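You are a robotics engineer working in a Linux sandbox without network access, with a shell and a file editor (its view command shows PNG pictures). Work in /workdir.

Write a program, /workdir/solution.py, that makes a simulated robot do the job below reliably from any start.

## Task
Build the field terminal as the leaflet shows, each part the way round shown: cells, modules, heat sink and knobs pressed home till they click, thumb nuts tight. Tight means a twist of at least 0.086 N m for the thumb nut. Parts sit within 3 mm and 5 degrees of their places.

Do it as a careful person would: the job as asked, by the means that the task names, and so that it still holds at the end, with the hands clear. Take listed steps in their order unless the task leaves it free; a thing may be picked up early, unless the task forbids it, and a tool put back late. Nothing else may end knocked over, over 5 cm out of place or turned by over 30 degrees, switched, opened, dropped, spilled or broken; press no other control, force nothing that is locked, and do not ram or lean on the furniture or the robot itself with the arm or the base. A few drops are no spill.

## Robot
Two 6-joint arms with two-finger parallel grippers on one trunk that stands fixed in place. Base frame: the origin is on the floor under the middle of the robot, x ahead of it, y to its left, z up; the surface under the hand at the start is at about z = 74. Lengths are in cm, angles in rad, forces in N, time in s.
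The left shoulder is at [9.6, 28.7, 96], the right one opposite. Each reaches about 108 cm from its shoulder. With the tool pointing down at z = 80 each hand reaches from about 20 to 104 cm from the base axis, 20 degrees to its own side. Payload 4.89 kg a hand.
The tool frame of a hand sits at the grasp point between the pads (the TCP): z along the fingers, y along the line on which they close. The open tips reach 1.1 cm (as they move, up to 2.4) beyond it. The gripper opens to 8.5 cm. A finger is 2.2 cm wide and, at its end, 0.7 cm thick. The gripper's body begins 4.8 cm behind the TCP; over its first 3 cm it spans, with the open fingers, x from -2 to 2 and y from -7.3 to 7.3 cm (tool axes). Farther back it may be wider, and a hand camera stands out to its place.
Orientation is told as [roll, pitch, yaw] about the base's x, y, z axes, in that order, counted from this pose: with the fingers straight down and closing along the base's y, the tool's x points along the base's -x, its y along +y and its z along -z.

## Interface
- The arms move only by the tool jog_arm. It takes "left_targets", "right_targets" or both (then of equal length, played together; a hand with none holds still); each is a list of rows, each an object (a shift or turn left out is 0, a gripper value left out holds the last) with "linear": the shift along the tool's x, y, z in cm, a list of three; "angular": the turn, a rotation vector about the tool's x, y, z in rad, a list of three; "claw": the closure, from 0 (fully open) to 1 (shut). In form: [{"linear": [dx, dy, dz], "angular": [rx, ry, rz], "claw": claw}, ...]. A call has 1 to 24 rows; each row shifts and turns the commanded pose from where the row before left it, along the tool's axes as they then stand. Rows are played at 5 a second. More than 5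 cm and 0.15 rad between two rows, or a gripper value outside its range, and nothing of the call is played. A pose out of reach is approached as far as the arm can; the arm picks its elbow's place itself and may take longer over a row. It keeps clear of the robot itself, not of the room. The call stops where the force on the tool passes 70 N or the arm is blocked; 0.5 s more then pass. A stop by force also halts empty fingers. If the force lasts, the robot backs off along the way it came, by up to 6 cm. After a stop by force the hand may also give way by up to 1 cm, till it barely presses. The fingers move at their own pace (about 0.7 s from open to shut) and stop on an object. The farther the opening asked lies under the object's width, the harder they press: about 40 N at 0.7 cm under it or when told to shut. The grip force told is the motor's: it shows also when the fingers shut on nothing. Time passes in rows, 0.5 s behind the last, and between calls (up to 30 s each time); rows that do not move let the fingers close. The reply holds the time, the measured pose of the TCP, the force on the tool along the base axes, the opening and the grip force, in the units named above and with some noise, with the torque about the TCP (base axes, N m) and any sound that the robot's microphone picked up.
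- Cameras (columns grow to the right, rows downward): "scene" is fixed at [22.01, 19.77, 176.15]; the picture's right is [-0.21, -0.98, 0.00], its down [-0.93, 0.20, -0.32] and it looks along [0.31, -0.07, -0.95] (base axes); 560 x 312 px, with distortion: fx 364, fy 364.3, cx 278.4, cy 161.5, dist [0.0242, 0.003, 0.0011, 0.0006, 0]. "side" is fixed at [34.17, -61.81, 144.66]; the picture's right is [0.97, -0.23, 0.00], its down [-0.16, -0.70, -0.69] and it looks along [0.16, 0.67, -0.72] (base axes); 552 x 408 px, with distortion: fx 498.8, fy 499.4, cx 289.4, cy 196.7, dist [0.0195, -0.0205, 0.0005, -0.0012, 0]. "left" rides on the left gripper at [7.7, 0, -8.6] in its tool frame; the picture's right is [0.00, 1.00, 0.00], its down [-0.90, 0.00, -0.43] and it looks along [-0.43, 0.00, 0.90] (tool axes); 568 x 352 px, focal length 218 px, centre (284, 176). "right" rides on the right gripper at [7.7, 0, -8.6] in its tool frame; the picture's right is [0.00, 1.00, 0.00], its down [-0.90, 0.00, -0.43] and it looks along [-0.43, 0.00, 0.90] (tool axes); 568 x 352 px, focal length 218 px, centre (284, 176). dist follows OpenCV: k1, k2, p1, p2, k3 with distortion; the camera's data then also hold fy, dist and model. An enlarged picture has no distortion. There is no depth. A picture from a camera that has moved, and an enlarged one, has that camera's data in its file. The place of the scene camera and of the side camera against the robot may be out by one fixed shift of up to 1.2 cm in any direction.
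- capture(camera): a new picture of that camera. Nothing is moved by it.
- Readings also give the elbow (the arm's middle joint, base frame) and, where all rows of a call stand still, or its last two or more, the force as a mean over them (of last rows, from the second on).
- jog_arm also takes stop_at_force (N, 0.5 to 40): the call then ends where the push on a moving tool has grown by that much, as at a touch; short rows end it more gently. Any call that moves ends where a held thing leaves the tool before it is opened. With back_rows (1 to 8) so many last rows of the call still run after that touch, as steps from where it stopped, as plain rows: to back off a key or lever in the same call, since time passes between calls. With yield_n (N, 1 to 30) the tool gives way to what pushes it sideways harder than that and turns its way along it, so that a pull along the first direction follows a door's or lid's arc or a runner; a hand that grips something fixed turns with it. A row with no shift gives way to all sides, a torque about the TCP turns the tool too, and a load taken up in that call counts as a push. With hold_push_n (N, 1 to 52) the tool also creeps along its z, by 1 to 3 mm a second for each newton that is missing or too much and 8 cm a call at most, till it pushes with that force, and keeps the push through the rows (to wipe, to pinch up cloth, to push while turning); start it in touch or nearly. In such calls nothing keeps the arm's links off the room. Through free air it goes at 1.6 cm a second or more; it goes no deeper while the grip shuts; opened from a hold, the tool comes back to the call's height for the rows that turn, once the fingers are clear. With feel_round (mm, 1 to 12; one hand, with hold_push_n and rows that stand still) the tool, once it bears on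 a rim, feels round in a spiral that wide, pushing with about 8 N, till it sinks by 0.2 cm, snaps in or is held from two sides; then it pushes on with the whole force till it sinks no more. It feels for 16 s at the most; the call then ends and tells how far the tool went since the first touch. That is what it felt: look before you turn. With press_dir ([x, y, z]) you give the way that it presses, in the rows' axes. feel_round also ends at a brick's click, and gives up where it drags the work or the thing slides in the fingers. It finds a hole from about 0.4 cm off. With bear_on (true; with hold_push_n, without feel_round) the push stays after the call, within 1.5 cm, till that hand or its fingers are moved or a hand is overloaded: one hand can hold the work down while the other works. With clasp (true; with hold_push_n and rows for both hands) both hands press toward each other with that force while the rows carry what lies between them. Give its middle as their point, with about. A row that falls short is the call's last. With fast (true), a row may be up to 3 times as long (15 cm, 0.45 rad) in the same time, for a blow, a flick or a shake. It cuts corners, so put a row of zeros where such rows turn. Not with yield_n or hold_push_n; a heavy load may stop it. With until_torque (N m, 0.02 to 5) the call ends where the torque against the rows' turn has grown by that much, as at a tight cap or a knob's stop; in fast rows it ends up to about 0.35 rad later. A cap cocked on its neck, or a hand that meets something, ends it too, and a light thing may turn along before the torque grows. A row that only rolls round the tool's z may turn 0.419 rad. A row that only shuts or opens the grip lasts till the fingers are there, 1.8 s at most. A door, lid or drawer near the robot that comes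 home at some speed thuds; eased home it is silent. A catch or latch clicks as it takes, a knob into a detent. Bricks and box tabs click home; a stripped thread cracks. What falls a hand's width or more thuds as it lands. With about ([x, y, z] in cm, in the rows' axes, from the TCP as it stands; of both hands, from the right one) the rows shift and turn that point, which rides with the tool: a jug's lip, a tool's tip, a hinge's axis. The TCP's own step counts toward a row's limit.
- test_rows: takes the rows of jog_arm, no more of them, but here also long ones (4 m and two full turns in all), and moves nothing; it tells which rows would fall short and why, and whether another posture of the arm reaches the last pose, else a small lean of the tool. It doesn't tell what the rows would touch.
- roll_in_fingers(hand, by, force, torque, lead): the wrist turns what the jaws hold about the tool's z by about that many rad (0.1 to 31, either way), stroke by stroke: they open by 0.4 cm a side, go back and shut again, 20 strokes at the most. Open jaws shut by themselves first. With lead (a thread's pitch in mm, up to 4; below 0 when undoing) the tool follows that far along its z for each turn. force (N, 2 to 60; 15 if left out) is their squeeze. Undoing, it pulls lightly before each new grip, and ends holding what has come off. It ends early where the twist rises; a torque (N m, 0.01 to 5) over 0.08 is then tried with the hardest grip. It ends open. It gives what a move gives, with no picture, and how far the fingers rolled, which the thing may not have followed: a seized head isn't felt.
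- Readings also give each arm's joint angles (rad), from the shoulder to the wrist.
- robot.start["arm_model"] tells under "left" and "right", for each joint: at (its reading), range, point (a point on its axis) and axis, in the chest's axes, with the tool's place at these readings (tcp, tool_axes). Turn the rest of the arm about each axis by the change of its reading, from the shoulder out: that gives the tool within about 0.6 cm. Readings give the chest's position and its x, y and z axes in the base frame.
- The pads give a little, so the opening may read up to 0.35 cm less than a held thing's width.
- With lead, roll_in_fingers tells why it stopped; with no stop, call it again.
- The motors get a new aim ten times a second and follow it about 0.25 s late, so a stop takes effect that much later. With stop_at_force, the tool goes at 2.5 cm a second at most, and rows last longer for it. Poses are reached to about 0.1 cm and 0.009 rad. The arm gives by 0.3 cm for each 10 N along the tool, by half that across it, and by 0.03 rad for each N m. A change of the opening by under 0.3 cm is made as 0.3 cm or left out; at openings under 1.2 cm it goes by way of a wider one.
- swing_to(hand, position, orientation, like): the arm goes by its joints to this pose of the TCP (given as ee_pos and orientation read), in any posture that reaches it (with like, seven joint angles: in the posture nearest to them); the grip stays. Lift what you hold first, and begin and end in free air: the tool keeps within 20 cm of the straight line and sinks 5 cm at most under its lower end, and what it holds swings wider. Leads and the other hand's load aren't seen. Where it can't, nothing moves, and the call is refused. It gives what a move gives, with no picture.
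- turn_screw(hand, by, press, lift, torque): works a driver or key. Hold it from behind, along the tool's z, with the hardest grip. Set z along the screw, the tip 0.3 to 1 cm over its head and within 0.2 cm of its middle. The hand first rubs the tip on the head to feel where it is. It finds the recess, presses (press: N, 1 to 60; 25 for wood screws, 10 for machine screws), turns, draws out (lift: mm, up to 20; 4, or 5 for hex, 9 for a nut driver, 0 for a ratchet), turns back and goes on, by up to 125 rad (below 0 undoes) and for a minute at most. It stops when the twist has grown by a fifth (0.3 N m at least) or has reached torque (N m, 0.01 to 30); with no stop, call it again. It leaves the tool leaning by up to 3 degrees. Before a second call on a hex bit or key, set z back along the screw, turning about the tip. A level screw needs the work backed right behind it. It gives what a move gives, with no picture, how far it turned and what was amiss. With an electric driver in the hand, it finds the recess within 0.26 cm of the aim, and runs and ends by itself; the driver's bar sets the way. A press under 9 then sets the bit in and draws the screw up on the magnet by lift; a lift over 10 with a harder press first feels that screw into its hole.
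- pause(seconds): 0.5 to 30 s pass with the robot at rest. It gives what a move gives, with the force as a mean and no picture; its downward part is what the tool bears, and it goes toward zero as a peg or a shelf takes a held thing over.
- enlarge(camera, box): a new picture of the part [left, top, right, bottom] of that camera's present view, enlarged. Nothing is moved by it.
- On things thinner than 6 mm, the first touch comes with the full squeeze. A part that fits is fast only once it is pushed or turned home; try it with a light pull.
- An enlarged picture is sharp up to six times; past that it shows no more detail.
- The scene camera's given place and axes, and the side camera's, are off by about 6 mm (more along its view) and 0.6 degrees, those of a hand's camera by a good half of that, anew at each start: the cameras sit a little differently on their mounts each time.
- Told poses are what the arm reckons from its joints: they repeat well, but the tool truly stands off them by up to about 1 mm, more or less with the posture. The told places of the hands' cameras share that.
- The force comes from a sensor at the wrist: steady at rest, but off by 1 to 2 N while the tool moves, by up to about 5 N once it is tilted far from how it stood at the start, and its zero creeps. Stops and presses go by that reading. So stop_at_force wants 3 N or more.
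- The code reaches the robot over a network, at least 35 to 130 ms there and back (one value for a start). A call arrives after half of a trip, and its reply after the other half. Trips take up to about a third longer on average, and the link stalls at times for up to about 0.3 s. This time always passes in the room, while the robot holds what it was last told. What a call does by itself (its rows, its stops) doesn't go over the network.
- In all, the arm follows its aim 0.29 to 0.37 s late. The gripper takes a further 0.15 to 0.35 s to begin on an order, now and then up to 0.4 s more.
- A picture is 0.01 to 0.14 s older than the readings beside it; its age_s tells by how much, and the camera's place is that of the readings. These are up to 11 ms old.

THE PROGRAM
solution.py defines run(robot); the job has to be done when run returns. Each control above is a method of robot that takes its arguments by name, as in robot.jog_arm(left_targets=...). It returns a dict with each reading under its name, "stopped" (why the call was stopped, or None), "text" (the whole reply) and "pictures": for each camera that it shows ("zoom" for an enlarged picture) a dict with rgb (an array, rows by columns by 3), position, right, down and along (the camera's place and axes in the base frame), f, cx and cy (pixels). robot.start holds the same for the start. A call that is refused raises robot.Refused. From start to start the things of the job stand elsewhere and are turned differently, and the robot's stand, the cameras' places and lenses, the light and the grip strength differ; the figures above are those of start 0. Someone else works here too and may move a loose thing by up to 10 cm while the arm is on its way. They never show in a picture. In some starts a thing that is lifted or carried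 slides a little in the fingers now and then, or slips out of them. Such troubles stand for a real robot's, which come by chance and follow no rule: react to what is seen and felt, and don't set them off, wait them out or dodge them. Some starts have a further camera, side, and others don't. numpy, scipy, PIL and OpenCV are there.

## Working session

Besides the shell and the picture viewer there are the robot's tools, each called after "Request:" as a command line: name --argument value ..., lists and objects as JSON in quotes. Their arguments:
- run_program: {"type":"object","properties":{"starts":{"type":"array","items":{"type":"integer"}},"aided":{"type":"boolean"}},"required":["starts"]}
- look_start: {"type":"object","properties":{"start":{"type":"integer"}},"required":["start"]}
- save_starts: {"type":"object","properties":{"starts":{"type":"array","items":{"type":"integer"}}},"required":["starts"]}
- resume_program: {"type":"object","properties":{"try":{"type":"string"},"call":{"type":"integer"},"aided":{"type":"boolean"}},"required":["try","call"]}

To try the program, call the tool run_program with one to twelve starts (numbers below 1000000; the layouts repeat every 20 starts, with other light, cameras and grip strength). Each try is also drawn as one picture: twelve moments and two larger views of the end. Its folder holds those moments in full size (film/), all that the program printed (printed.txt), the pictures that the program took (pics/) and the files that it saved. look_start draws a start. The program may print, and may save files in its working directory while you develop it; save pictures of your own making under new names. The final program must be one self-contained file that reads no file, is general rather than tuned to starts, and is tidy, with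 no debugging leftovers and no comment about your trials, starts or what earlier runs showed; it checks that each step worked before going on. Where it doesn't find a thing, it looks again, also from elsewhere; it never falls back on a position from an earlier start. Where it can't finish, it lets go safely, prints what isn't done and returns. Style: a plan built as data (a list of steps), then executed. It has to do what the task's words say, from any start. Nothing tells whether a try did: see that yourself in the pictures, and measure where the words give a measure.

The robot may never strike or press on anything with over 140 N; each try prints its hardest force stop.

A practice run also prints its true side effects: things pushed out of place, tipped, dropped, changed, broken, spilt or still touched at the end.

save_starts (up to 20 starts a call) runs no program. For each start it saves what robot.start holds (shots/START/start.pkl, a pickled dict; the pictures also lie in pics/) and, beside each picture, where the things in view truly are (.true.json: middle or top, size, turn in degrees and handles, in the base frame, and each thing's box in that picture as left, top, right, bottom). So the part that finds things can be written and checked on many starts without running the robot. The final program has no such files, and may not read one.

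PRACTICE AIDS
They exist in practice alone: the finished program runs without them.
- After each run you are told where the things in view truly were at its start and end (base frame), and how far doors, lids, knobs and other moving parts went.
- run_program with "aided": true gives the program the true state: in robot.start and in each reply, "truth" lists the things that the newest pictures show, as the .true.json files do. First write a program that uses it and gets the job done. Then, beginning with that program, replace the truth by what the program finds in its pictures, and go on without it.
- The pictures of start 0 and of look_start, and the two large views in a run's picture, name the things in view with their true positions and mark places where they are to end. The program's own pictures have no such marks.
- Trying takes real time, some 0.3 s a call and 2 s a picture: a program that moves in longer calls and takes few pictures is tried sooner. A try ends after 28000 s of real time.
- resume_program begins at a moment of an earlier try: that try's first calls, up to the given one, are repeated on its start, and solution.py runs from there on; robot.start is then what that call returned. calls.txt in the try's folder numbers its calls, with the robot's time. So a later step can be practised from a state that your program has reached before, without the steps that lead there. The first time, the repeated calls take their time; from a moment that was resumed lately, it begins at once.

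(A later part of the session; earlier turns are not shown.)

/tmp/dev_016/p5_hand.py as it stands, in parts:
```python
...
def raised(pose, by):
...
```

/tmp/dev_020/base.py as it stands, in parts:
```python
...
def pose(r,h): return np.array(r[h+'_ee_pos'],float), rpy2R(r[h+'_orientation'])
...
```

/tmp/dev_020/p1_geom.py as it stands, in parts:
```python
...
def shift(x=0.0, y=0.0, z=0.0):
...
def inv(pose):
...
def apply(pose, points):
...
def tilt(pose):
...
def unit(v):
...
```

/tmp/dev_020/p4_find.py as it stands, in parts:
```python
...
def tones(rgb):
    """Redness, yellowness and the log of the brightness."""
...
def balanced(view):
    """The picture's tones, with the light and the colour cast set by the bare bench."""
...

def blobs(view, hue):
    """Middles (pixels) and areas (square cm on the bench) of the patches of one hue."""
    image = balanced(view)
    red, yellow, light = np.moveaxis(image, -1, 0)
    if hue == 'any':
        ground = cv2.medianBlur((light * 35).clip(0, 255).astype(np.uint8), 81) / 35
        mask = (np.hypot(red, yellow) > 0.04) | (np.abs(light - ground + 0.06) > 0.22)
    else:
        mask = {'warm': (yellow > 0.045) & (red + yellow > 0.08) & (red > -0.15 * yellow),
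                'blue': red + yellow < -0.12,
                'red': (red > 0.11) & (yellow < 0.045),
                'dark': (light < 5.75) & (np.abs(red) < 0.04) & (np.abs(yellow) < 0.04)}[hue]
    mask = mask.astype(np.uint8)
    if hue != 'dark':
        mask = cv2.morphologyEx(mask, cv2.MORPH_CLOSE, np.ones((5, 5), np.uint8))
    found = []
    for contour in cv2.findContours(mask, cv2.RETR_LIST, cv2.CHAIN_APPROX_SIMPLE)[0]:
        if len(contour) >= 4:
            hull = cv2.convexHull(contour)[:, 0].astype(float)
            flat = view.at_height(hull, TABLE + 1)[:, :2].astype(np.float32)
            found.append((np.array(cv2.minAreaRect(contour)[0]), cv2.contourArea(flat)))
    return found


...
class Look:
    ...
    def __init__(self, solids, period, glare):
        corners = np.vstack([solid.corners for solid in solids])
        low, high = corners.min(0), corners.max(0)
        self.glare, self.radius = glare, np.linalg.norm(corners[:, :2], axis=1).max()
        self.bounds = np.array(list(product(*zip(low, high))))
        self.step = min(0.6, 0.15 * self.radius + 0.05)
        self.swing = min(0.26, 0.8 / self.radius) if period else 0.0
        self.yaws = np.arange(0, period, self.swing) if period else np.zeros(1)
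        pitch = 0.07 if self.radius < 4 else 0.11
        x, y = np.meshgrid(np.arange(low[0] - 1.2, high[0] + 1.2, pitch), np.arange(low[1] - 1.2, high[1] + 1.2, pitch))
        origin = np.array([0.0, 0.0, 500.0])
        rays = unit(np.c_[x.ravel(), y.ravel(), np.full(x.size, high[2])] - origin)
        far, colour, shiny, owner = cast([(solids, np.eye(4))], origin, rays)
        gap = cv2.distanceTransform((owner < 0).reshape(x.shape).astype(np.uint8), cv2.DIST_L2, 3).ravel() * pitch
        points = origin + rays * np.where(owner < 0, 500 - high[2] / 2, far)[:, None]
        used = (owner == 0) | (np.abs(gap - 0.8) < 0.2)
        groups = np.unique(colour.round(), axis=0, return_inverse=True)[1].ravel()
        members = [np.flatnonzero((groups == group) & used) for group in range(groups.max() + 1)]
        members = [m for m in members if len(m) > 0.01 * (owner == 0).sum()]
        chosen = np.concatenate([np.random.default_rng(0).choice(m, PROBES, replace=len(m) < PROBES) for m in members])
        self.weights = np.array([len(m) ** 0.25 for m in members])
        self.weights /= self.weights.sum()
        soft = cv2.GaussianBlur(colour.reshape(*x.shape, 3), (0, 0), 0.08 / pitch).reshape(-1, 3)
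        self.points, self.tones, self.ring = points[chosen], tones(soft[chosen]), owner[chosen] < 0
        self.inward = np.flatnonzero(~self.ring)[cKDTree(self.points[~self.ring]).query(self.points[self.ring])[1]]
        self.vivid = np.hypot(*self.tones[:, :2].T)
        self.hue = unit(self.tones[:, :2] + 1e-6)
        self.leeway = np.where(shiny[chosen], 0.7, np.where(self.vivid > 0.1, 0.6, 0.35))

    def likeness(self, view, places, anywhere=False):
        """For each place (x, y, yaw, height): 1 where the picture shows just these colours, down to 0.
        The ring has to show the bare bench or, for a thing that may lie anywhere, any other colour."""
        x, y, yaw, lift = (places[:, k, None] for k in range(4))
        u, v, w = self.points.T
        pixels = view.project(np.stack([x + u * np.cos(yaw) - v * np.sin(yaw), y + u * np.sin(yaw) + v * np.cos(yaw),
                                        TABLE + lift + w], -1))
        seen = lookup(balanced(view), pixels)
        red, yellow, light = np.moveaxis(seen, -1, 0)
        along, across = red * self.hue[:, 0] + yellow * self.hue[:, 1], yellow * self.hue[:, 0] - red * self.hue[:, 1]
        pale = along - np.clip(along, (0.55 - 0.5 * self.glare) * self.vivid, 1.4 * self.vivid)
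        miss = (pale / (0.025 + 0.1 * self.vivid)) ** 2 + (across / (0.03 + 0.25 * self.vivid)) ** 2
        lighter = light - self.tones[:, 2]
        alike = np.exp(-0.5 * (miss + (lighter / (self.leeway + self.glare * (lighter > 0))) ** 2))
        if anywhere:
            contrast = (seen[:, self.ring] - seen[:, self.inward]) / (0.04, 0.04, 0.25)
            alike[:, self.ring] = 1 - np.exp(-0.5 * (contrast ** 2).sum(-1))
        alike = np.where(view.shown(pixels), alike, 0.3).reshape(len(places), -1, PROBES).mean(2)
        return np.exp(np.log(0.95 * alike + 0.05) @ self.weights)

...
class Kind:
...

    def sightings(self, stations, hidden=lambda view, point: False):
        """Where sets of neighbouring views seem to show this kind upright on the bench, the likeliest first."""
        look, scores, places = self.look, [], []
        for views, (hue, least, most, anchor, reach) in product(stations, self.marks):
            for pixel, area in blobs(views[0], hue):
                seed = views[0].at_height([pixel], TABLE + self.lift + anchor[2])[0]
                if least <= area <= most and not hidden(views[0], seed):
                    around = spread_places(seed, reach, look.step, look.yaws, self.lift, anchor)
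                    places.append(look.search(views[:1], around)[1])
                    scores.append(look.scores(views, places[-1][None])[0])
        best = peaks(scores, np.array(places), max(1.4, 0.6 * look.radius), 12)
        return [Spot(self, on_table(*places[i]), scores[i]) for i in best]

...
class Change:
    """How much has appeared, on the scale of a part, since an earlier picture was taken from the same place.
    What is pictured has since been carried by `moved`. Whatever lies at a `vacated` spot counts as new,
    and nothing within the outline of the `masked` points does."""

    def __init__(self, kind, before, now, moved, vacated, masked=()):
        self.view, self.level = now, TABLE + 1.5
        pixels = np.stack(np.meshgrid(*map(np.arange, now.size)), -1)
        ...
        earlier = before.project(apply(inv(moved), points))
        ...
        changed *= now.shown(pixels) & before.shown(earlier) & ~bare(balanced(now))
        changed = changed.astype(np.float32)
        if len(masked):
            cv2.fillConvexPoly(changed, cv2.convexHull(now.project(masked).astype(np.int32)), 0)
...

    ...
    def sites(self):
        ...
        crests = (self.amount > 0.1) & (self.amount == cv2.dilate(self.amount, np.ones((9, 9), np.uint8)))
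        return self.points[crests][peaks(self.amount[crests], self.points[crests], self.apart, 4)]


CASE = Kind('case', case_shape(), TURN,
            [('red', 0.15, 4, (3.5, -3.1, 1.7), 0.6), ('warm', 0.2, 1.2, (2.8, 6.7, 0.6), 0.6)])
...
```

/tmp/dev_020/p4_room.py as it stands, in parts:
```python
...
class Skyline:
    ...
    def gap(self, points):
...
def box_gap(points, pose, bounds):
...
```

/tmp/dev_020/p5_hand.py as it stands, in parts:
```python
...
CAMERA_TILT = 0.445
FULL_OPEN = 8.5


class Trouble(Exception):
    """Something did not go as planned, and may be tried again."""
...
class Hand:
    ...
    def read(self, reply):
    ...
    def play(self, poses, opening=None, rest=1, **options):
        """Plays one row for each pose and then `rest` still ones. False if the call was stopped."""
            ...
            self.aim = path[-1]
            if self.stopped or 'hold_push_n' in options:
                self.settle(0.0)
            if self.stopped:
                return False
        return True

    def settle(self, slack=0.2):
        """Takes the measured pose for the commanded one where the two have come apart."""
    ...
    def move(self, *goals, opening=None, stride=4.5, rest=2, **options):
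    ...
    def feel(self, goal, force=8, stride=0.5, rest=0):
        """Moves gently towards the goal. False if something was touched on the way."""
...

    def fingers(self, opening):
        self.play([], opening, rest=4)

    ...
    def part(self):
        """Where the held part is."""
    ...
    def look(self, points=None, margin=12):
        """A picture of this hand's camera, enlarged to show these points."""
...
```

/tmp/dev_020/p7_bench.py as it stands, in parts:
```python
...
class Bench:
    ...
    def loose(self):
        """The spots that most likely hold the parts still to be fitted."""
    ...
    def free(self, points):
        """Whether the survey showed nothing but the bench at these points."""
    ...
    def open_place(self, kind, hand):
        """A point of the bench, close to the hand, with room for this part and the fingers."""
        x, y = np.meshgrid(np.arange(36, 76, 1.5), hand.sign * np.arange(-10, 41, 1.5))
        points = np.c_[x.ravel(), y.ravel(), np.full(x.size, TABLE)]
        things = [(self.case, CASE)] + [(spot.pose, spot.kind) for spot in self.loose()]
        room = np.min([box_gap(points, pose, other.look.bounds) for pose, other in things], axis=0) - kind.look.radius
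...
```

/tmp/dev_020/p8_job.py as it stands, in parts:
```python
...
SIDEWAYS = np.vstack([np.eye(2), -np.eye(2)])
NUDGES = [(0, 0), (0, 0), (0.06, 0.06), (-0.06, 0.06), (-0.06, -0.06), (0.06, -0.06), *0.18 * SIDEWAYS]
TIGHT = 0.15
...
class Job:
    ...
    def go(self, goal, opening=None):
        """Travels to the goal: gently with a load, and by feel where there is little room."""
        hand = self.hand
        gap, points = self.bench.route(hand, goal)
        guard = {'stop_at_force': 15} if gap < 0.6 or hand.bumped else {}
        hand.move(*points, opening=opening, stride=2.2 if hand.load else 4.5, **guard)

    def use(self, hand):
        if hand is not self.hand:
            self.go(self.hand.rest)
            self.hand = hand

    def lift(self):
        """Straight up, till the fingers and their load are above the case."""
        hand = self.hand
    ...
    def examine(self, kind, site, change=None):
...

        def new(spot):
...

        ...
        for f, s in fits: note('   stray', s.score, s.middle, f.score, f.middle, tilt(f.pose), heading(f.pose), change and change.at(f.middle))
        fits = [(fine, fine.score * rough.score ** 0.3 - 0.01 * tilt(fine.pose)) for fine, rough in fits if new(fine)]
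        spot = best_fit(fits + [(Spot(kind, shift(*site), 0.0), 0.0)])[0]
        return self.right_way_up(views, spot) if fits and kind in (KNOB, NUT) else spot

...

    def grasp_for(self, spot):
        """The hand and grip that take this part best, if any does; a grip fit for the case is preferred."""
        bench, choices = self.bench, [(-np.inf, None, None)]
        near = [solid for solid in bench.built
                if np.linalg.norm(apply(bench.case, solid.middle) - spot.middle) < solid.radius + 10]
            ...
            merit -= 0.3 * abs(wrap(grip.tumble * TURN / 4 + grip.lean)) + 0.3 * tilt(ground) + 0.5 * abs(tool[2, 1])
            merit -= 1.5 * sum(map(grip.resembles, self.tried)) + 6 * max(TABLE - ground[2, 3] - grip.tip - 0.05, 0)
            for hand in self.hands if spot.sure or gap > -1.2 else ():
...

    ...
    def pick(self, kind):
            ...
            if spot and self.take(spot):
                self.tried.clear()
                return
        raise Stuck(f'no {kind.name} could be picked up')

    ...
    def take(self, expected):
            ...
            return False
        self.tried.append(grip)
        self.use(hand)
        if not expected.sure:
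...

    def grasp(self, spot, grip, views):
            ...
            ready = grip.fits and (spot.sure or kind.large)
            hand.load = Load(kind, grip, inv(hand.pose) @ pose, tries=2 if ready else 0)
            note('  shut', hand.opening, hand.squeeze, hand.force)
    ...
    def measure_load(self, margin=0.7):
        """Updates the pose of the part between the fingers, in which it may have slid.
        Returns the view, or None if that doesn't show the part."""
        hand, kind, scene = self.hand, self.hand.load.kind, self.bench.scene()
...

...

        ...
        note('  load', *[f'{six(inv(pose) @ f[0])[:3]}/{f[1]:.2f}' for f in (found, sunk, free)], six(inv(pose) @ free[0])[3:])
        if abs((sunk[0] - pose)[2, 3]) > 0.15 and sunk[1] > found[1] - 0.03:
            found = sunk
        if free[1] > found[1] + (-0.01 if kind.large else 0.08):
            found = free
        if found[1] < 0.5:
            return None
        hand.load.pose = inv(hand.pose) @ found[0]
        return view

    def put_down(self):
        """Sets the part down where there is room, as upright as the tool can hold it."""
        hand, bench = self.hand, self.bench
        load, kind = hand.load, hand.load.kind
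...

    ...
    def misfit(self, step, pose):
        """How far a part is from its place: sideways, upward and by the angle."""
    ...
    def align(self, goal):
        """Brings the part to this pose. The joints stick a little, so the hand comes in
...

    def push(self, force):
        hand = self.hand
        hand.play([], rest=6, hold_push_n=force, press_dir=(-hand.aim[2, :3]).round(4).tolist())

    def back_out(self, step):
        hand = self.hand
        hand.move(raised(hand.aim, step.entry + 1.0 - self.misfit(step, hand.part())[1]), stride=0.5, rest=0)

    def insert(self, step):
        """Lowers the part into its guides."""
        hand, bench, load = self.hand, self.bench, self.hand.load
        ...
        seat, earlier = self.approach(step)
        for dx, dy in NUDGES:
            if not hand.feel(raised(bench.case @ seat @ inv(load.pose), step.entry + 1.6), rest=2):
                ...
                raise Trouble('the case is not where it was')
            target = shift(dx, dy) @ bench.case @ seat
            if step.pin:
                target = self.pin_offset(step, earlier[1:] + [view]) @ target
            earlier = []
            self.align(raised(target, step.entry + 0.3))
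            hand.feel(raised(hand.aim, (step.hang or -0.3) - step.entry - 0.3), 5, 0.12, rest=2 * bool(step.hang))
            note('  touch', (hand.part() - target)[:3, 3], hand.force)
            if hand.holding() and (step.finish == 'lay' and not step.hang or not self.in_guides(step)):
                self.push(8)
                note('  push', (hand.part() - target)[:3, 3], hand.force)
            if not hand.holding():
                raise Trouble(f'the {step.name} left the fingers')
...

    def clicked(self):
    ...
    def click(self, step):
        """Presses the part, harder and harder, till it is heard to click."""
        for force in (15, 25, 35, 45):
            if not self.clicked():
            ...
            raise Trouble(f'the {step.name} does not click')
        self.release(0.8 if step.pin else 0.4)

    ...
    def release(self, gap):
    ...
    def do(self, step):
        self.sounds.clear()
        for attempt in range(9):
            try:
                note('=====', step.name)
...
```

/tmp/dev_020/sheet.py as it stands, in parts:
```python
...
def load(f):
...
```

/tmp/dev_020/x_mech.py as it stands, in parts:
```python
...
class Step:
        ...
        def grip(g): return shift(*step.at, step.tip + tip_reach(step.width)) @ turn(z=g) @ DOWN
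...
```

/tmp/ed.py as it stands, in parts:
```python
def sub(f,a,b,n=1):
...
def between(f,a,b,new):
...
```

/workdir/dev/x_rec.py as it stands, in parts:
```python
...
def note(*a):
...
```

```bash
cd /workdir; cat dev/p1_geom.py | sed -n 1,208p; cat dev/p4_room.py
```

```text
from collections import Counter
from dataclasses import dataclass, replace
from itertools import chain, product

import cv2
import numpy as np
from scipy import ndimage
from scipy.spatial import cKDTree
from scipy.spatial.transform import Rotation

# ----------------------------------------------------------------------------
# Poses: 4 x 4 matrices, lengths in cm
# ----------------------------------------------------------------------------

TABLE, TURN = 74.0, 2 * np.pi
BENCH = np.array([170.0, 170.0, 163.0])
DOWN = np.diag([-1.0, 1.0, -1.0, 1.0])


def shift(x=0.0, y=0.0, z=0.0):
    pose = np.eye(4)
    pose[:3, 3] = x, y, z
    return pose


def turn(x=0.0, y=0.0, z=0.0):
    pose = np.eye(4)
    pose[:3, :3] = cv2.Rodrigues(np.array([x, y, z], float))[0]
    return pose


def twist(six):
    return shift(*six[:3]) @ turn(*six[3:])


def inv(pose):
    out = np.eye(4)
    out[:3, :3] = pose[:3, :3].T
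    out[:3, 3] = -pose[:3, :3].T @ pose[:3, 3]
    return out


def apply(pose, points):
    return np.asarray(points, float) @ pose[:3, :3].T + pose[:3, 3]


def rotvec(pose):
    return Rotation.from_matrix(pose[:3, :3]).as_rotvec()


def heading(pose):
    return np.arctan2(pose[1, 0], pose[0, 0])


def wrap(angle, period=2 * np.pi):
    return (angle + period / 2) % period - period / 2


def tilt(pose):
    return np.arccos(np.clip(pose[2, 2], -1, 1))


def distance(a, b):
    return np.linalg.norm((a - b)[:3, 3])


def on_table(x, y, yaw, lift=0.0):
    return shift(x, y, TABLE + lift) @ turn(z=yaw)


def raised(pose, by):
    return shift(z=by) @ pose


def unit(v):
    return v / np.maximum(np.linalg.norm(v, axis=-1, keepdims=True), 1e-9)


# ----------------------------------------------------------------------------
# Shapes: every thing is a list of coloured convex prisms
# ----------------------------------------------------------------------------

class Prism:
    """A convex solid between two polygons. A shiny one has no steady brightness; one without a
    colour only hides what lies behind it. `traced` and `foot` tell which edges are looked for."""

    def __init__(self, lower, upper, colour=None, shiny=False, traced=True, foot=False):
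        n = len(lower)
        self.corners = np.vstack([lower, upper])
        self.colour = np.array(colour if colour is not None else (np.nan,) * 3, float)
        self.shiny, self.traced, self.foot = shiny, traced and colour is not None, foot
        self.middle, self.caps = self.corners.mean(0), np.array([lower.mean(0), upper.mean(0)])
        self.radius = np.linalg.norm(self.corners - self.middle, axis=1).max()
        i = np.arange(n)
        j = (i + 1) % n
        cap = np.cross(lower[1] - lower[0], lower[2] - lower[1])
        normals = unit(np.vstack([np.cross(lower[j] - lower, upper - lower), cap, cap]))
        anchors = np.vstack([lower, lower[0], upper[0]])
        self.normals = normals * np.sign(((anchors - self.middle) * normals).sum(1))[:, None]
        self.offsets = (self.normals * anchors).sum(1)
        self.edges = np.vstack([np.c_[i, j, i, i * 0 + n], np.c_[i + n, j + n, i, i * 0 + n + 1],
                                np.c_[j, j + n, i, j]])
        self.level = np.repeat([0, 1, 2], n)

    def moved(self, pose):
        n = len(self.corners) // 2
        corners = apply(pose, self.corners)
        colour = None if np.isnan(self.colour[0]) else self.colour
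        return Prism(corners[:n], corners[n:], colour, self.shiny, self.traced, self.foot)


def prism(outline, z0, z1, colour=None, top=None, **more):
    top = outline if top is None else top
    return Prism(np.c_[outline, np.full(len(outline), z0)], np.c_[top, np.full(len(top), z1)], colour, **more)


def rectangle(x, y, w, d, bevel=0.0):
    w, d = w / 2, d / 2
    if not bevel:
        return np.array([(w, -d), (w, d), (-w, d), (-w, -d)]) + (x, y)
    half = [(w, bevel - d), (w, d - bevel), (w - bevel, d), (bevel - w, d)]
    return np.vstack([half, -np.array(half)]) + (x, y)


def circle(x, y, diameter, n=32):
    angles = np.arange(n) * 2 * np.pi / n
    radius = diameter / (1 + np.cos(np.pi / n))
    return np.c_[x + radius * np.cos(angles), y + radius * np.sin(angles)]


def box(x, y, w, d, z0, z1, colour=None, **more):
    return prism(rectangle(x, y, w, d), z0, z1, colour, **more)


def disc(x, y, diameter, z0, z1, colour=None, top=None, n=32, **more):
    return prism(circle(x, y, diameter, n), z0, z1, colour, circle(x, y, top or diameter, n), **more)


def wall(outer, inner, z0, z1, colour, **more):
    n = len(outer)
    return [prism(np.array([outer[i], outer[(i + 1) % n], inner[(i + 1) % n], inner[i]]), z0, z1, colour, **more)
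            for i in range(n)]


def frame(x, y, w, d, thick, z0, z1, colour, **more):
    return wall(rectangle(x, y, w, d), rectangle(x, y, w - 2 * thick, d - 2 * thick), z0, z1, colour, **more)


def cast(scene, origin, rays):
    """First hits of unit rays in a scene of (prisms, pose): distance, colour, shininess and owner."""
    n = len(rays)
    far, colour = np.full(n, np.inf), np.tile(BENCH, (n, 1))
    shiny, owner = np.zeros(n, bool), np.full(n, -1)
    for index, (solids, pose) in enumerate(scene):
        eye, local = apply(inv(pose), origin), rays @ pose[:3, :3]
        for solid in solids:
            to = solid.middle - eye
            near = np.flatnonzero(to @ to - (local @ to) ** 2 < solid.radius ** 2)
            if not len(near):
                continue
            slope = local[near] @ solid.normals.T
            t = (solid.offsets - solid.normals @ eye) / np.where(np.abs(slope) < 1e-9, 1e-9, slope)
            entries = np.where(slope <= -1e-9, t, 0.0)
            enter = entries.max(1)
            leave = np.where(slope > -1e-9, t, np.inf).min(1)
            hit = (enter < leave) & (enter < far[near])
            near = near[hit]
            light = 0.65 + 0.35 * np.maximum(solid.normals[entries[hit].argmax(1)] @ pose[2, :3], 0)
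            colour[near] = light[:, None] * solid.colour
            far[near], shiny[near], owner[near] = enter[hit], solid.shiny, index
    return far, colour, shiny, owner


class Solids:
    """Tells about how far points lie from the nearest of some prisms; inside one the gap is negative."""

    def __init__(self, solids):
        self.normals, self.offsets = np.vstack([s.normals for s in solids]), np.concatenate([s.offsets for s in solids])
        self.firsts = np.cumsum([0] + [len(s.offsets) for s in solids[:-1]])

    def gap(self, points):
        return np.maximum.reduceat(points @ self.normals.T - self.offsets, self.firsts, axis=-1).min(-1)


def outline_points(solids, eye, spacing):
    """Points along the outlines of the solids as seen from the eye, with the direction
    of each edge and the direction across it that leads off the solid."""
    starts, ends, middles = [], [], []
    for solid in solids:
        if solid.traced:
            front = solid.normals @ eye > solid.offsets
            outline = front[solid.edges[:, 2]] != front[solid.edges[:, 3]]
            crease = ~outline & np.r_[front[-2:], False][solid.level]
            chosen = (crease | outline) & (solid.foot | (solid.level > 0))
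            edges = solid.edges[chosen]
            starts.append(solid.corners[edges[:, 0]])
            ends.append(solid.corners[edges[:, 1]])
            middles.append(np.where(crease[chosen, None], solid.caps[solid.level[chosen] % 2], solid.middle))
    starts, ends, middles = np.vstack(starts), np.vstack(ends), np.vstack(middles)
    lengths = np.linalg.norm(ends - starts, axis=1)
    counts = np.where(lengths > 0.06, np.maximum(np.round(lengths / spacing), 1), 0).astype(int)
    which = np.repeat(np.arange(len(counts)), counts)
    share = (np.arange(len(which)) - (np.cumsum(counts) - counts)[which] + 0.5) / counts[which]
    points = starts[which] + (ends - starts)[which] * share[:, None]
    along = unit((ends - starts)[which])
    across = unit(np.cross(along, points - eye))
    across *= np.sign((across * (points - middles[which])).sum(1))[:, None]
    return points, along, across
# ----------------------------------------------------------------------------
# What stands on the bench: heights from pictures taken at different places
# ----------------------------------------------------------------------------

def tall_points(views):
    """Points well above the bench on whose height the views agree."""
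    heights = np.arange(TABLE, TABLE + 26, 0.4)
    patch = 1.6 * np.stack(np.meshgrid(np.arange(-2, 3), np.arange(-2, 3)), -1).reshape(-1, 2)
    greys = [np.log(cv2.GaussianBlur(view.rgb.astype(np.float32), (0, 0), 1.0).mean(2) + 20) for view in views]

    def pattern(grey, pixels):
        values = lookup(grey, pixels)[..., 0]
        values = values - values.mean(-1, keepdims=True)
        return values / np.sqrt((values ** 2).sum(-1, keepdims=True) + 0.002)

    found = []
    for view, grey in zip(views, greys):
        slope = np.hypot(*np.gradient(grey))
        rows, columns = np.nonzero((slope > 0.012) & (slope == cv2.dilate(slope, np.ones((7, 7), np.uint8))))
        pixels = np.c_[columns, rows][view.inside(np.c_[columns, rows], 4)]
        pixels = pixels[view.shown(pixels)]
        if not len(pixels):
            continue
        own = pattern(grey, pixels[:, None] + patch)
        rays = view.rays((pixels[:, None] + patch).reshape(-1, 2)).reshape(len(pixels), 1, -1, 3)
        steps = rays / np.minimum(rays[..., 2:], -1e-3) * (heights - view.pose[2, 3])[:, None, None]
        points = (view.pose[:3, 3] + steps).astype(np.float32)
        middles = points[:, :, len(patch) // 2]
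        total, count = np.zeros(middles.shape[:2]), np.zeros(middles.shape[:2])
        for other, other_grey in zip(views, greys):
            if other is not view:
                seen = other.shown(other.project(middles))
                if seen.any():
                    match = (pattern(other_grey, other.project(points[seen])) * own[np.nonzero(seen)[0]]).sum(-1)
                    total[seen] += np.maximum(match, 0)
                    count += seen
        score = total / 2
        best = score.argmax(1)
        rival = np.where(np.abs(heights - heights[best, None]) > 2.5, score, 0).max(1)
        judged = count[:, 0] > 0
        sure = judged & (score.max(1) > 0.8) & (score.max(1) > rival + 0.1) & (heights[best] > TABLE + 2.5)
        found.append(middles[sure, best[sure]])
    found = np.vstack(found) if found else np.zeros((0, 3))
    return found[cKDTree(found).query_ball_point(found, 2.0, return_length=True) >= 4]


def leaflet_points(points):
    """The whole of the leaflets on which some of these points lie. They lean back, so their tops go unseen."""
    uphill = np.array([0.5, 0.0, 0.866])
    feet = points - uphill * (points[:, 2:] - TABLE) / uphill[2]
    squeezed = feet[:, :2] / (0.8, 5.0)
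    heights = [points[near, 2] for near in cKDTree(squeezed).query_ball_point(squeezed, 1.0)]
    on_board = np.array([len(z) >= 20 and len(np.unique(z // 0.8)) >= 7 and np.ptp(np.percentile(z, (25, 75))) > 2
                         for z in heights], bool)
    steps = [length * uphill + (0, side, 0) for length in np.arange(0, 33, 0.5) for side in (-0.5, 0.5)]
    return (feet[on_board, None] + np.array(steps)).reshape(-1, 3)


def hand_balls(opening):
    """The gripper, its camera and the wrist as balls (x, y, z, radius) in the tool frame."""
    tip, y = tip_reach(opening), opening / 2
    elbow = -6.2 - 0.3 * opening
    finger = [(x, y + 0.35, tip - 0.35, 0.35) for x in (-0.8, 0, 0.8)]
    finger += [(x, y + 0.63, tip - height, 0.63) for x in (-0.5, 0.5) for height in (1.15, 2.1)]
    finger += [(0, y + 0.9, tip - 3.1, 1.15), (0, y + 1.9, tip - 4.8, 1.4), (0, y / 2 + 1, -5, 2.0),
               (0, y / 2 + 4.2, (tip - 5 + elbow) / 2, 1.0), (0, 5.6 + 0.1 * y, elbow, 1.1)]
    body = [(0, 0, -9, 3.4), (0, 0, -13, 3.9), (7.7, 0, -10.5, 2.4), (4.5, 0, -12, 2.2), (-3.8, 0, -10.7, 2.1),
            (0, 0, -18, 4.3), (0, 0, -25, 5.5)]
    return np.array(finger + [(x, -y, z, r) for x, y, z, r in finger] + body)


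class Skyline:
    """How far a point is from the columns under the tall points."""
    CORNER, CELL, COUNT = np.array([10.0, -80.0, TABLE]), 0.7, (160, 230, 56)

    def __init__(self, points):
        tops = np.full(self.COUNT[:2], -1)
        cells = np.round((points - self.CORNER) / self.CELL).astype(int)
        cells = cells[((cells >= 0) & (cells < self.COUNT)).all(1)]
        np.maximum.at(tops, (cells[:, 0], cells[:, 1]), cells[:, 2])
        tops = ndimage.grey_closing(tops, size=7)
        tops[0, 0] = 0
        free = np.arange(self.COUNT[2]) > tops[..., None]
        self.gaps = self.CELL * ndimage.distance_transform_edt(free).astype(np.float32)

    def gap(self, points):
        cells = np.moveaxis((points - self.CORNER) / self.CELL, -1, 0)
        return ndimage.map_coordinates(self.gaps, cells, order=1, mode='nearest')


def box_gap(points, pose, bounds):
    local = apply(inv(pose), points)
    return np.linalg.norm(np.maximum(np.maximum(bounds.min(0) - local, local - bounds.max(0)), 0), axis=-1)
```

```bash
cd /workdir; cp -r dev /tmp/dev_022; cat /tmp/ed.py; cat > /tmp/e23.py <<'E'
exec(open('/tmp/ed.py').read())
F='/workdir/dev/p4_find.py'; H='/workdir/dev/p5_hand.py'; B='/workdir/dev/p7_bench.py'; J='/workdir/dev/p8_job.py'
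# --- colours
sub(F,'''def blobs(view, hue):''','''def resemblance(seen, expected, shiny, glare):
    """1 where the tones seen may be the expected ones in another light, down to 0."""
    vivid, hue = np.hypot(*expected[:, :2].T), unit(expected[:, :2] + 1e-6)
    red, yellow, light = np.moveaxis(seen, -1, 0)
    along, across = red * hue[:, 0] + yellow * hue[:, 1], yellow * hue[:, 0] - red * hue[:, 1]
    pale = along - np.clip(along, (0.55 - 0.5 * glare) * vivid, 1.4 * vivid)
    miss = (pale / (0.025 + 0.1 * vivid)) ** 2 + (across / (0.03 + 0.25 * vivid)) ** 2
    lighter = light - expected[:, 2]
    leeway = np.where(shiny, 0.7, np.where(vivid > 0.1, 0.6, 0.35)) + glare * (lighter > 0)
    return np.exp(-0.5 * (miss + (lighter / leeway) ** 2))


def blobs(view, hue):''')
between(F,"        self.vivid = np.hypot(*self.tones[:, :2].T)\n","\n    def likeness","        self.shiny = shiny[chosen]\n")
between(F,"        red, yellow, light = np.moveaxis(seen, -1, 0)\n        along, across = red * self.hue","        if anywhere:\n            contrast","        alike = resemblance(seen, self.tones, self.shiny, self.glare)\n")
sub(F,'''    def sightings(self, stations''','''    def tinted(self, shades):
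        """How well each of these tones suits one of this kind's colours."""
        palette = np.unique([(*solid.colour, solid.shiny) for solid in self.solids if solid.colour[0] >= 0], axis=0)
        return resemblance(shades[..., None, :], tones(palette[:, :3]), palette[:, 3], self.look.glare).max(-1)

    def sightings(self, stations''')
sub(F,'''        changed = changed.astype(np.float32)
''','''        changed = (changed * np.clip(2 * kind.tinted(balanced(now)) - 0.4, 0, 1)).astype(np.float32)
''')
sub(F,'''    """How much has appeared, on the scale of a part, since an earlier picture was taken from the same place.''','''    """How much has appeared, in the colours and on the scale of a part, since a picture was taken from the same place.''')
sub(F,"self.apart, 4)]","self.apart, 5)]")
# --- the arm's give
sub(H,"FULL_OPEN = 8.5\n","FULL_OPEN = 8.5\nGIVE = 0.047\n")
sub(H,"            if self.stopped or 'hold_push_n' in options:\n                self.settle(0.0)\n            if self.stopped:\n                return False","            if self.stopped:\n                self.settle(0.0)\n                return False")
sub(H,'''    def fingers(self, opening):''','''    def push(self, force):
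        """Presses down. The commanded pose is left deeper than the hand, by what the arm gives for each newton."""
        if self.play([], rest=6, hold_push_n=force, press_dir=(-self.aim[2, :3]).round(4).tolist()):
            self.aim = raised(self.aim, (self.pose - self.aim)[2, 3] - GIVE * max(self.force[2], 0))

    def ease(self):
        """Takes nearly all of the push off."""
        self.play([raised(self.aim, 0.85 * max((self.pose - self.aim)[2, 3], 0))])

    def fingers(self, opening):''')
between(J,"    def push(self, force):","    def insert(self, step):",'''    def back_out(self, step):
        hand = self.hand
        hand.move(raised(hand.aim, step.entry + 1.0 - self.misfit(step, hand.part())[1]), stride=0.5)

''')
sub(J,"                self.push(8)\n                note('  push', (hand.part() - target)[:3, 3], hand.force)\n","                hand.push(8)\n                note('  push', (hand.part() - target)[:3, 3], hand.force)\n                hand.ease()\n")
between(J,"        for force in (15, 25, 35, 45):","        self.release(0.8 if step.pin",'''        hand = self.hand
        for force in (15, 25, 35, 45):
            if not self.clicked():
                hand.push(force)
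                note('  push', force, self.misfit(step, hand.part())[1], hand.force)
        hand.ease()
        note('  eased', hand.force, (hand.pose - hand.aim)[:3, 3])
        if not self.clicked():
            hand.load.tries = 0
            self.back_out(step)
            raise Trouble(f'the {step.name} does not click')
''')
# --- nudges and slides
between(J,"NUDGES = ","TIGHT =","NUDGES = np.array([(0, 0), (-0.7, 0), (1, 0), (0, 1), (0, -1), (-2, 0), (2, 0), (0, 2), (0, -2)])\n")
sub(J,"        for dx, dy in NUDGES:","        for dx, dy in NUDGES * (0.055 if step.pin else 0.09):")
sub(J,"            target = shift(dx, dy) @ bench.case @ seat\n","            target = shift(*hand.pose[:2, :2] @ (dx, dy)) @ bench.case @ seat\n")
sub(J,"            self.align(raised(target, step.entry + 0.3))\n            hand.feel(raised(hand.aim, (step.hang or -0.3) - step.entry - 0.3)","            self.align(raised(target, step.entry + 0.35))\n            hand.feel(raised(hand.aim, (step.hang or -0.3) - step.entry - 0.35)")
sub(J,"tries=2 if ready else 0)","tries=ready * (2 if kind.large else 1))")
sub(J,'''        """Updates the pose of the part between the fingers, in which it may have slid.
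        Returns the view, or None if that doesn't show the part."""''','''        """Updates the pose of the part between the fingers. Returns the view, or None if that doesn't show the part
        or shows that a small one has slid: one view can't tell well enough where to."""''')
between(J,"        if abs((sunk[0] - pose)[2, 3]) > 0.15","    def put_down",'''        if free[1] > found[1] + (-0.01 if kind.large else 0.08):
            found = free
        if found[1] < 0.5:
            return None
        hand.load.pose = inv(hand.pose) @ found[0]
        slide = apply(found[0] - pose, kind.middle) @ hand.pose[:3, :3]
        note('  slide', slide)
        return view if kind.large or np.hypot(slide[0], slide[2]) < 0.16 else None

''')
sub(J,"for attempt in range(9):\n            try:","for attempt in range(12):\n            try:")
# --- doubts
sub(J,'''        fits = [(fine, fine.score * rough.score ** 0.3 - 0.01 * tilt(fine.pose)) for fine, rough in fits if new(fine)]
''','''        for fine, rough in fits:
            fine.score *= min(rough.score / 0.55, 1) * max(0.88 ** len(self.tried_at(fine)), 0.6)
        fits = [(fine, fine.score * rough.score ** 0.3 - 0.01 * tilt(fine.pose)) for fine, rough in fits if new(fine)]
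''')
sub(J,'''    def grasp_for(self, spot):''','''    def tried_at(self, spot):
        """The grips that have failed here."""
        return [grip for grip, point in self.tried if np.linalg.norm(point - spot.middle) < 1.5]

    def grasp_for(self, spot):''')
sub(J,"        bench, choices = self.bench, [(-np.inf, None, None)]\n","        bench, tried, choices = self.bench, self.tried_at(spot), [(-np.inf, None, None)]\n")
sub(J,"sum(map(grip.resembles, self.tried))","sum(map(grip.resembles, tried))")
sub(J,"        self.tried.append(grip)\n","        self.tried.append((grip, expected.middle))\n")
sub(J,"            self.tried.clear()\n            return False","            self.tried.pop()\n            return False")
# --- room to put down
between(B,"        things = [(self.case, CASE)]","        around = spread_places",'''        spots = self.loose() + [spot for spot in self.vacated if spot.kind is kind]
        gaps = [box_gap(points, spot.pose, spot.kind.look.bounds) for spot in spots]
        gaps.append(box_gap(points, self.case, CASE.look.bounds) - 3)
        room = np.minimum(np.min(gaps, axis=0) - kind.look.radius, self.skyline.gap(points) - 7)
''')
sub(B,'"""A point of the bench, close to the hand, with room for this part and the fingers."""','"""A point of the bench, close to the hand, with room for this part and the fingers, where it hasn\'t lain."""')
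E
python3 /tmp/e23.py && diff -r /tmp/dev_022 dev -x __pycache__ | grep -c '^>' ; sed -n '/    def insert/,/    def clicked/p' dev/p8_job.py
```

```text
def sub(f,a,b,n=1):
    s=open(f).read(); assert s.count(a)>=1,(f,a); open(f,'w').write(s.replace(a,b) if n==0 else s.replace(a,b,n))
def between(f,a,b,new):
    s=open(f).read(); i=s.index(a); j=s.index(b,i); open(f,'w').write(s[:i]+new+s[j:])
P={n:f'/workdir/dev/p{n}_{m}.py' for n,m in ((1,'geom'),(2,'models'),(3,'see'),(5,'hand'),(6,'plan'),(7,'bench'),(8,'job'))}; P[4]='/workdir/dev/p4_find.py'; P['r']='/workdir/dev/p4_room.py'
69
    def insert(self, step):
        """Lowers the part into its guides."""
        hand, bench, load = self.hand, self.bench, self.hand.load
        load.tries -= 1
        seat, earlier = self.approach(step)
        for dx, dy in NUDGES * (0.055 if step.pin else 0.09):
            if not hand.feel(raised(bench.case @ seat @ inv(load.pose), step.entry + 1.6), rest=2):
                raise Trouble(f'the {step.name} was stopped on its way down: {hand.stopped}')
            view = hand.holding() and self.measure_load(1.3 if step.pin else 0.7)
            if not view:
                load.tries = 0
                raise Trouble(f'the {step.name} is not in the fingers as it should be')
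            if not self.measure_case([self.case_view()] + earlier[:1]):
                raise Trouble('the case is not where it was')
            target = shift(*hand.pose[:2, :2] @ (dx, dy)) @ bench.case @ seat
            if step.pin:
                target = self.pin_offset(step, earlier[1:] + [view]) @ target
            earlier = []
            self.align(raised(target, step.entry + 0.35))
            hand.feel(raised(hand.aim, (step.hang or -0.3) - step.entry - 0.35), 5, 0.12, rest=2 * bool(step.hang))
            note('  touch', (hand.part() - target)[:3, 3], hand.force)
            if hand.holding() and (step.finish == 'lay' and not step.hang or not self.in_guides(step)):
                hand.push(8)
                note('  push', (hand.part() - target)[:3, 3], hand.force)
                hand.ease()
            if not hand.holding():
                raise Trouble(f'the {step.name} left the fingers')
            if self.in_guides(step) or self.clicked():
                return
            self.back_out(step)
        raise Trouble(f'the {step.name} does not go in')

    def clicked(self):
```

```bash
cd /workdir && ls dev && wc -l dev/p*.py && cat dev/build.sh && cat dev/final.py && cat /tmp/t1.py
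```

```text
base.py
build.sh
final.py
lib.py
old_param_models.py
p0_head.py
p1_geom.py
p2_models.py
p3_see.py
p4_find.py
p4_room.py
p5_hand.py
p6_plan.py
p7_bench.py
p8_job.py
replay.py
sheet.py
slips.py
tri.py
x_collect.py
x_collect2.py
x_collect3.py
x_drop.py
x_flip.py
x_land.py
x_mech.py
x_rec.py
x_torque.py
     7 dev/p0_head.py
   208 dev/p1_geom.py
   123 dev/p2_models.py
   167 dev/p3_see.py
   279 dev/p4_find.py
    93 dev/p4_room.py
   158 dev/p5_hand.py
    90 dev/p6_plan.py
   139 dev/p7_bench.py
   703 dev/p8_job.py
  1967 total
#!/bin/bash
# usage: build.sh file... : joins the parts into solution.py
cd /workdir; : > solution.py
for f in "$@"; do cat $f >> solution.py; printf '\n\n' >> solution.py; done
python3 -c "import ast;ast.parse(open('solution.py').read())"
import glob,re,ast
parts=[open(f).read().strip('\n') for f in sorted(glob.glob('/workdir/dev/p[1-8]_*.py'))]
s=open('/workdir/dev/p0_head.py').read()+'\n\n\n'.join(parts)+'\n'
s=s.replace("note('TROUBLE', str(trouble))","print(f'Fitting the {step.name}: {trouble}.')")
s=''.join(l for l in s.splitlines(True) if not re.search(r'\bnote(_stock)?\(',l))

ast.parse(s); open('/workdir/solution.py','w').write(s)
for i,l in enumerate(s.splitlines(),1):
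    if len(l)>120: print(i,len(l),l.strip()[:70])
print(len(s.splitlines()),'lines')
# smoke test: the new program on the replies of an old run, as long as the calls agree
import sys,os,shutil; sys.path.insert(0,'/workdir/dev'); from replay import replay
os.makedirs('/workdir/runs/tmp',exist_ok=True); shutil.copy('/workdir/solution.py','/workdir/runs/tmp/solution.py')
os.system(f'ln -sf /workdir/runs/{sys.argv[1]}/log.pkl /workdir/runs/tmp/log.pkl')
def hook(G,F,J,L):
    import traceback; G['traceback']=traceback
    G['note']=lambda *a: print(F.n,*[str(x)[-300:] for x in a]) if any(w in str(a[0]) for w in ('grasp','located','Traceback','Error','TROUBLE')) and 'at grasp' not in a[0] else None
replay('tmp',hook=hook); shutil.rmtree('/workdir/runs/tmp')
```

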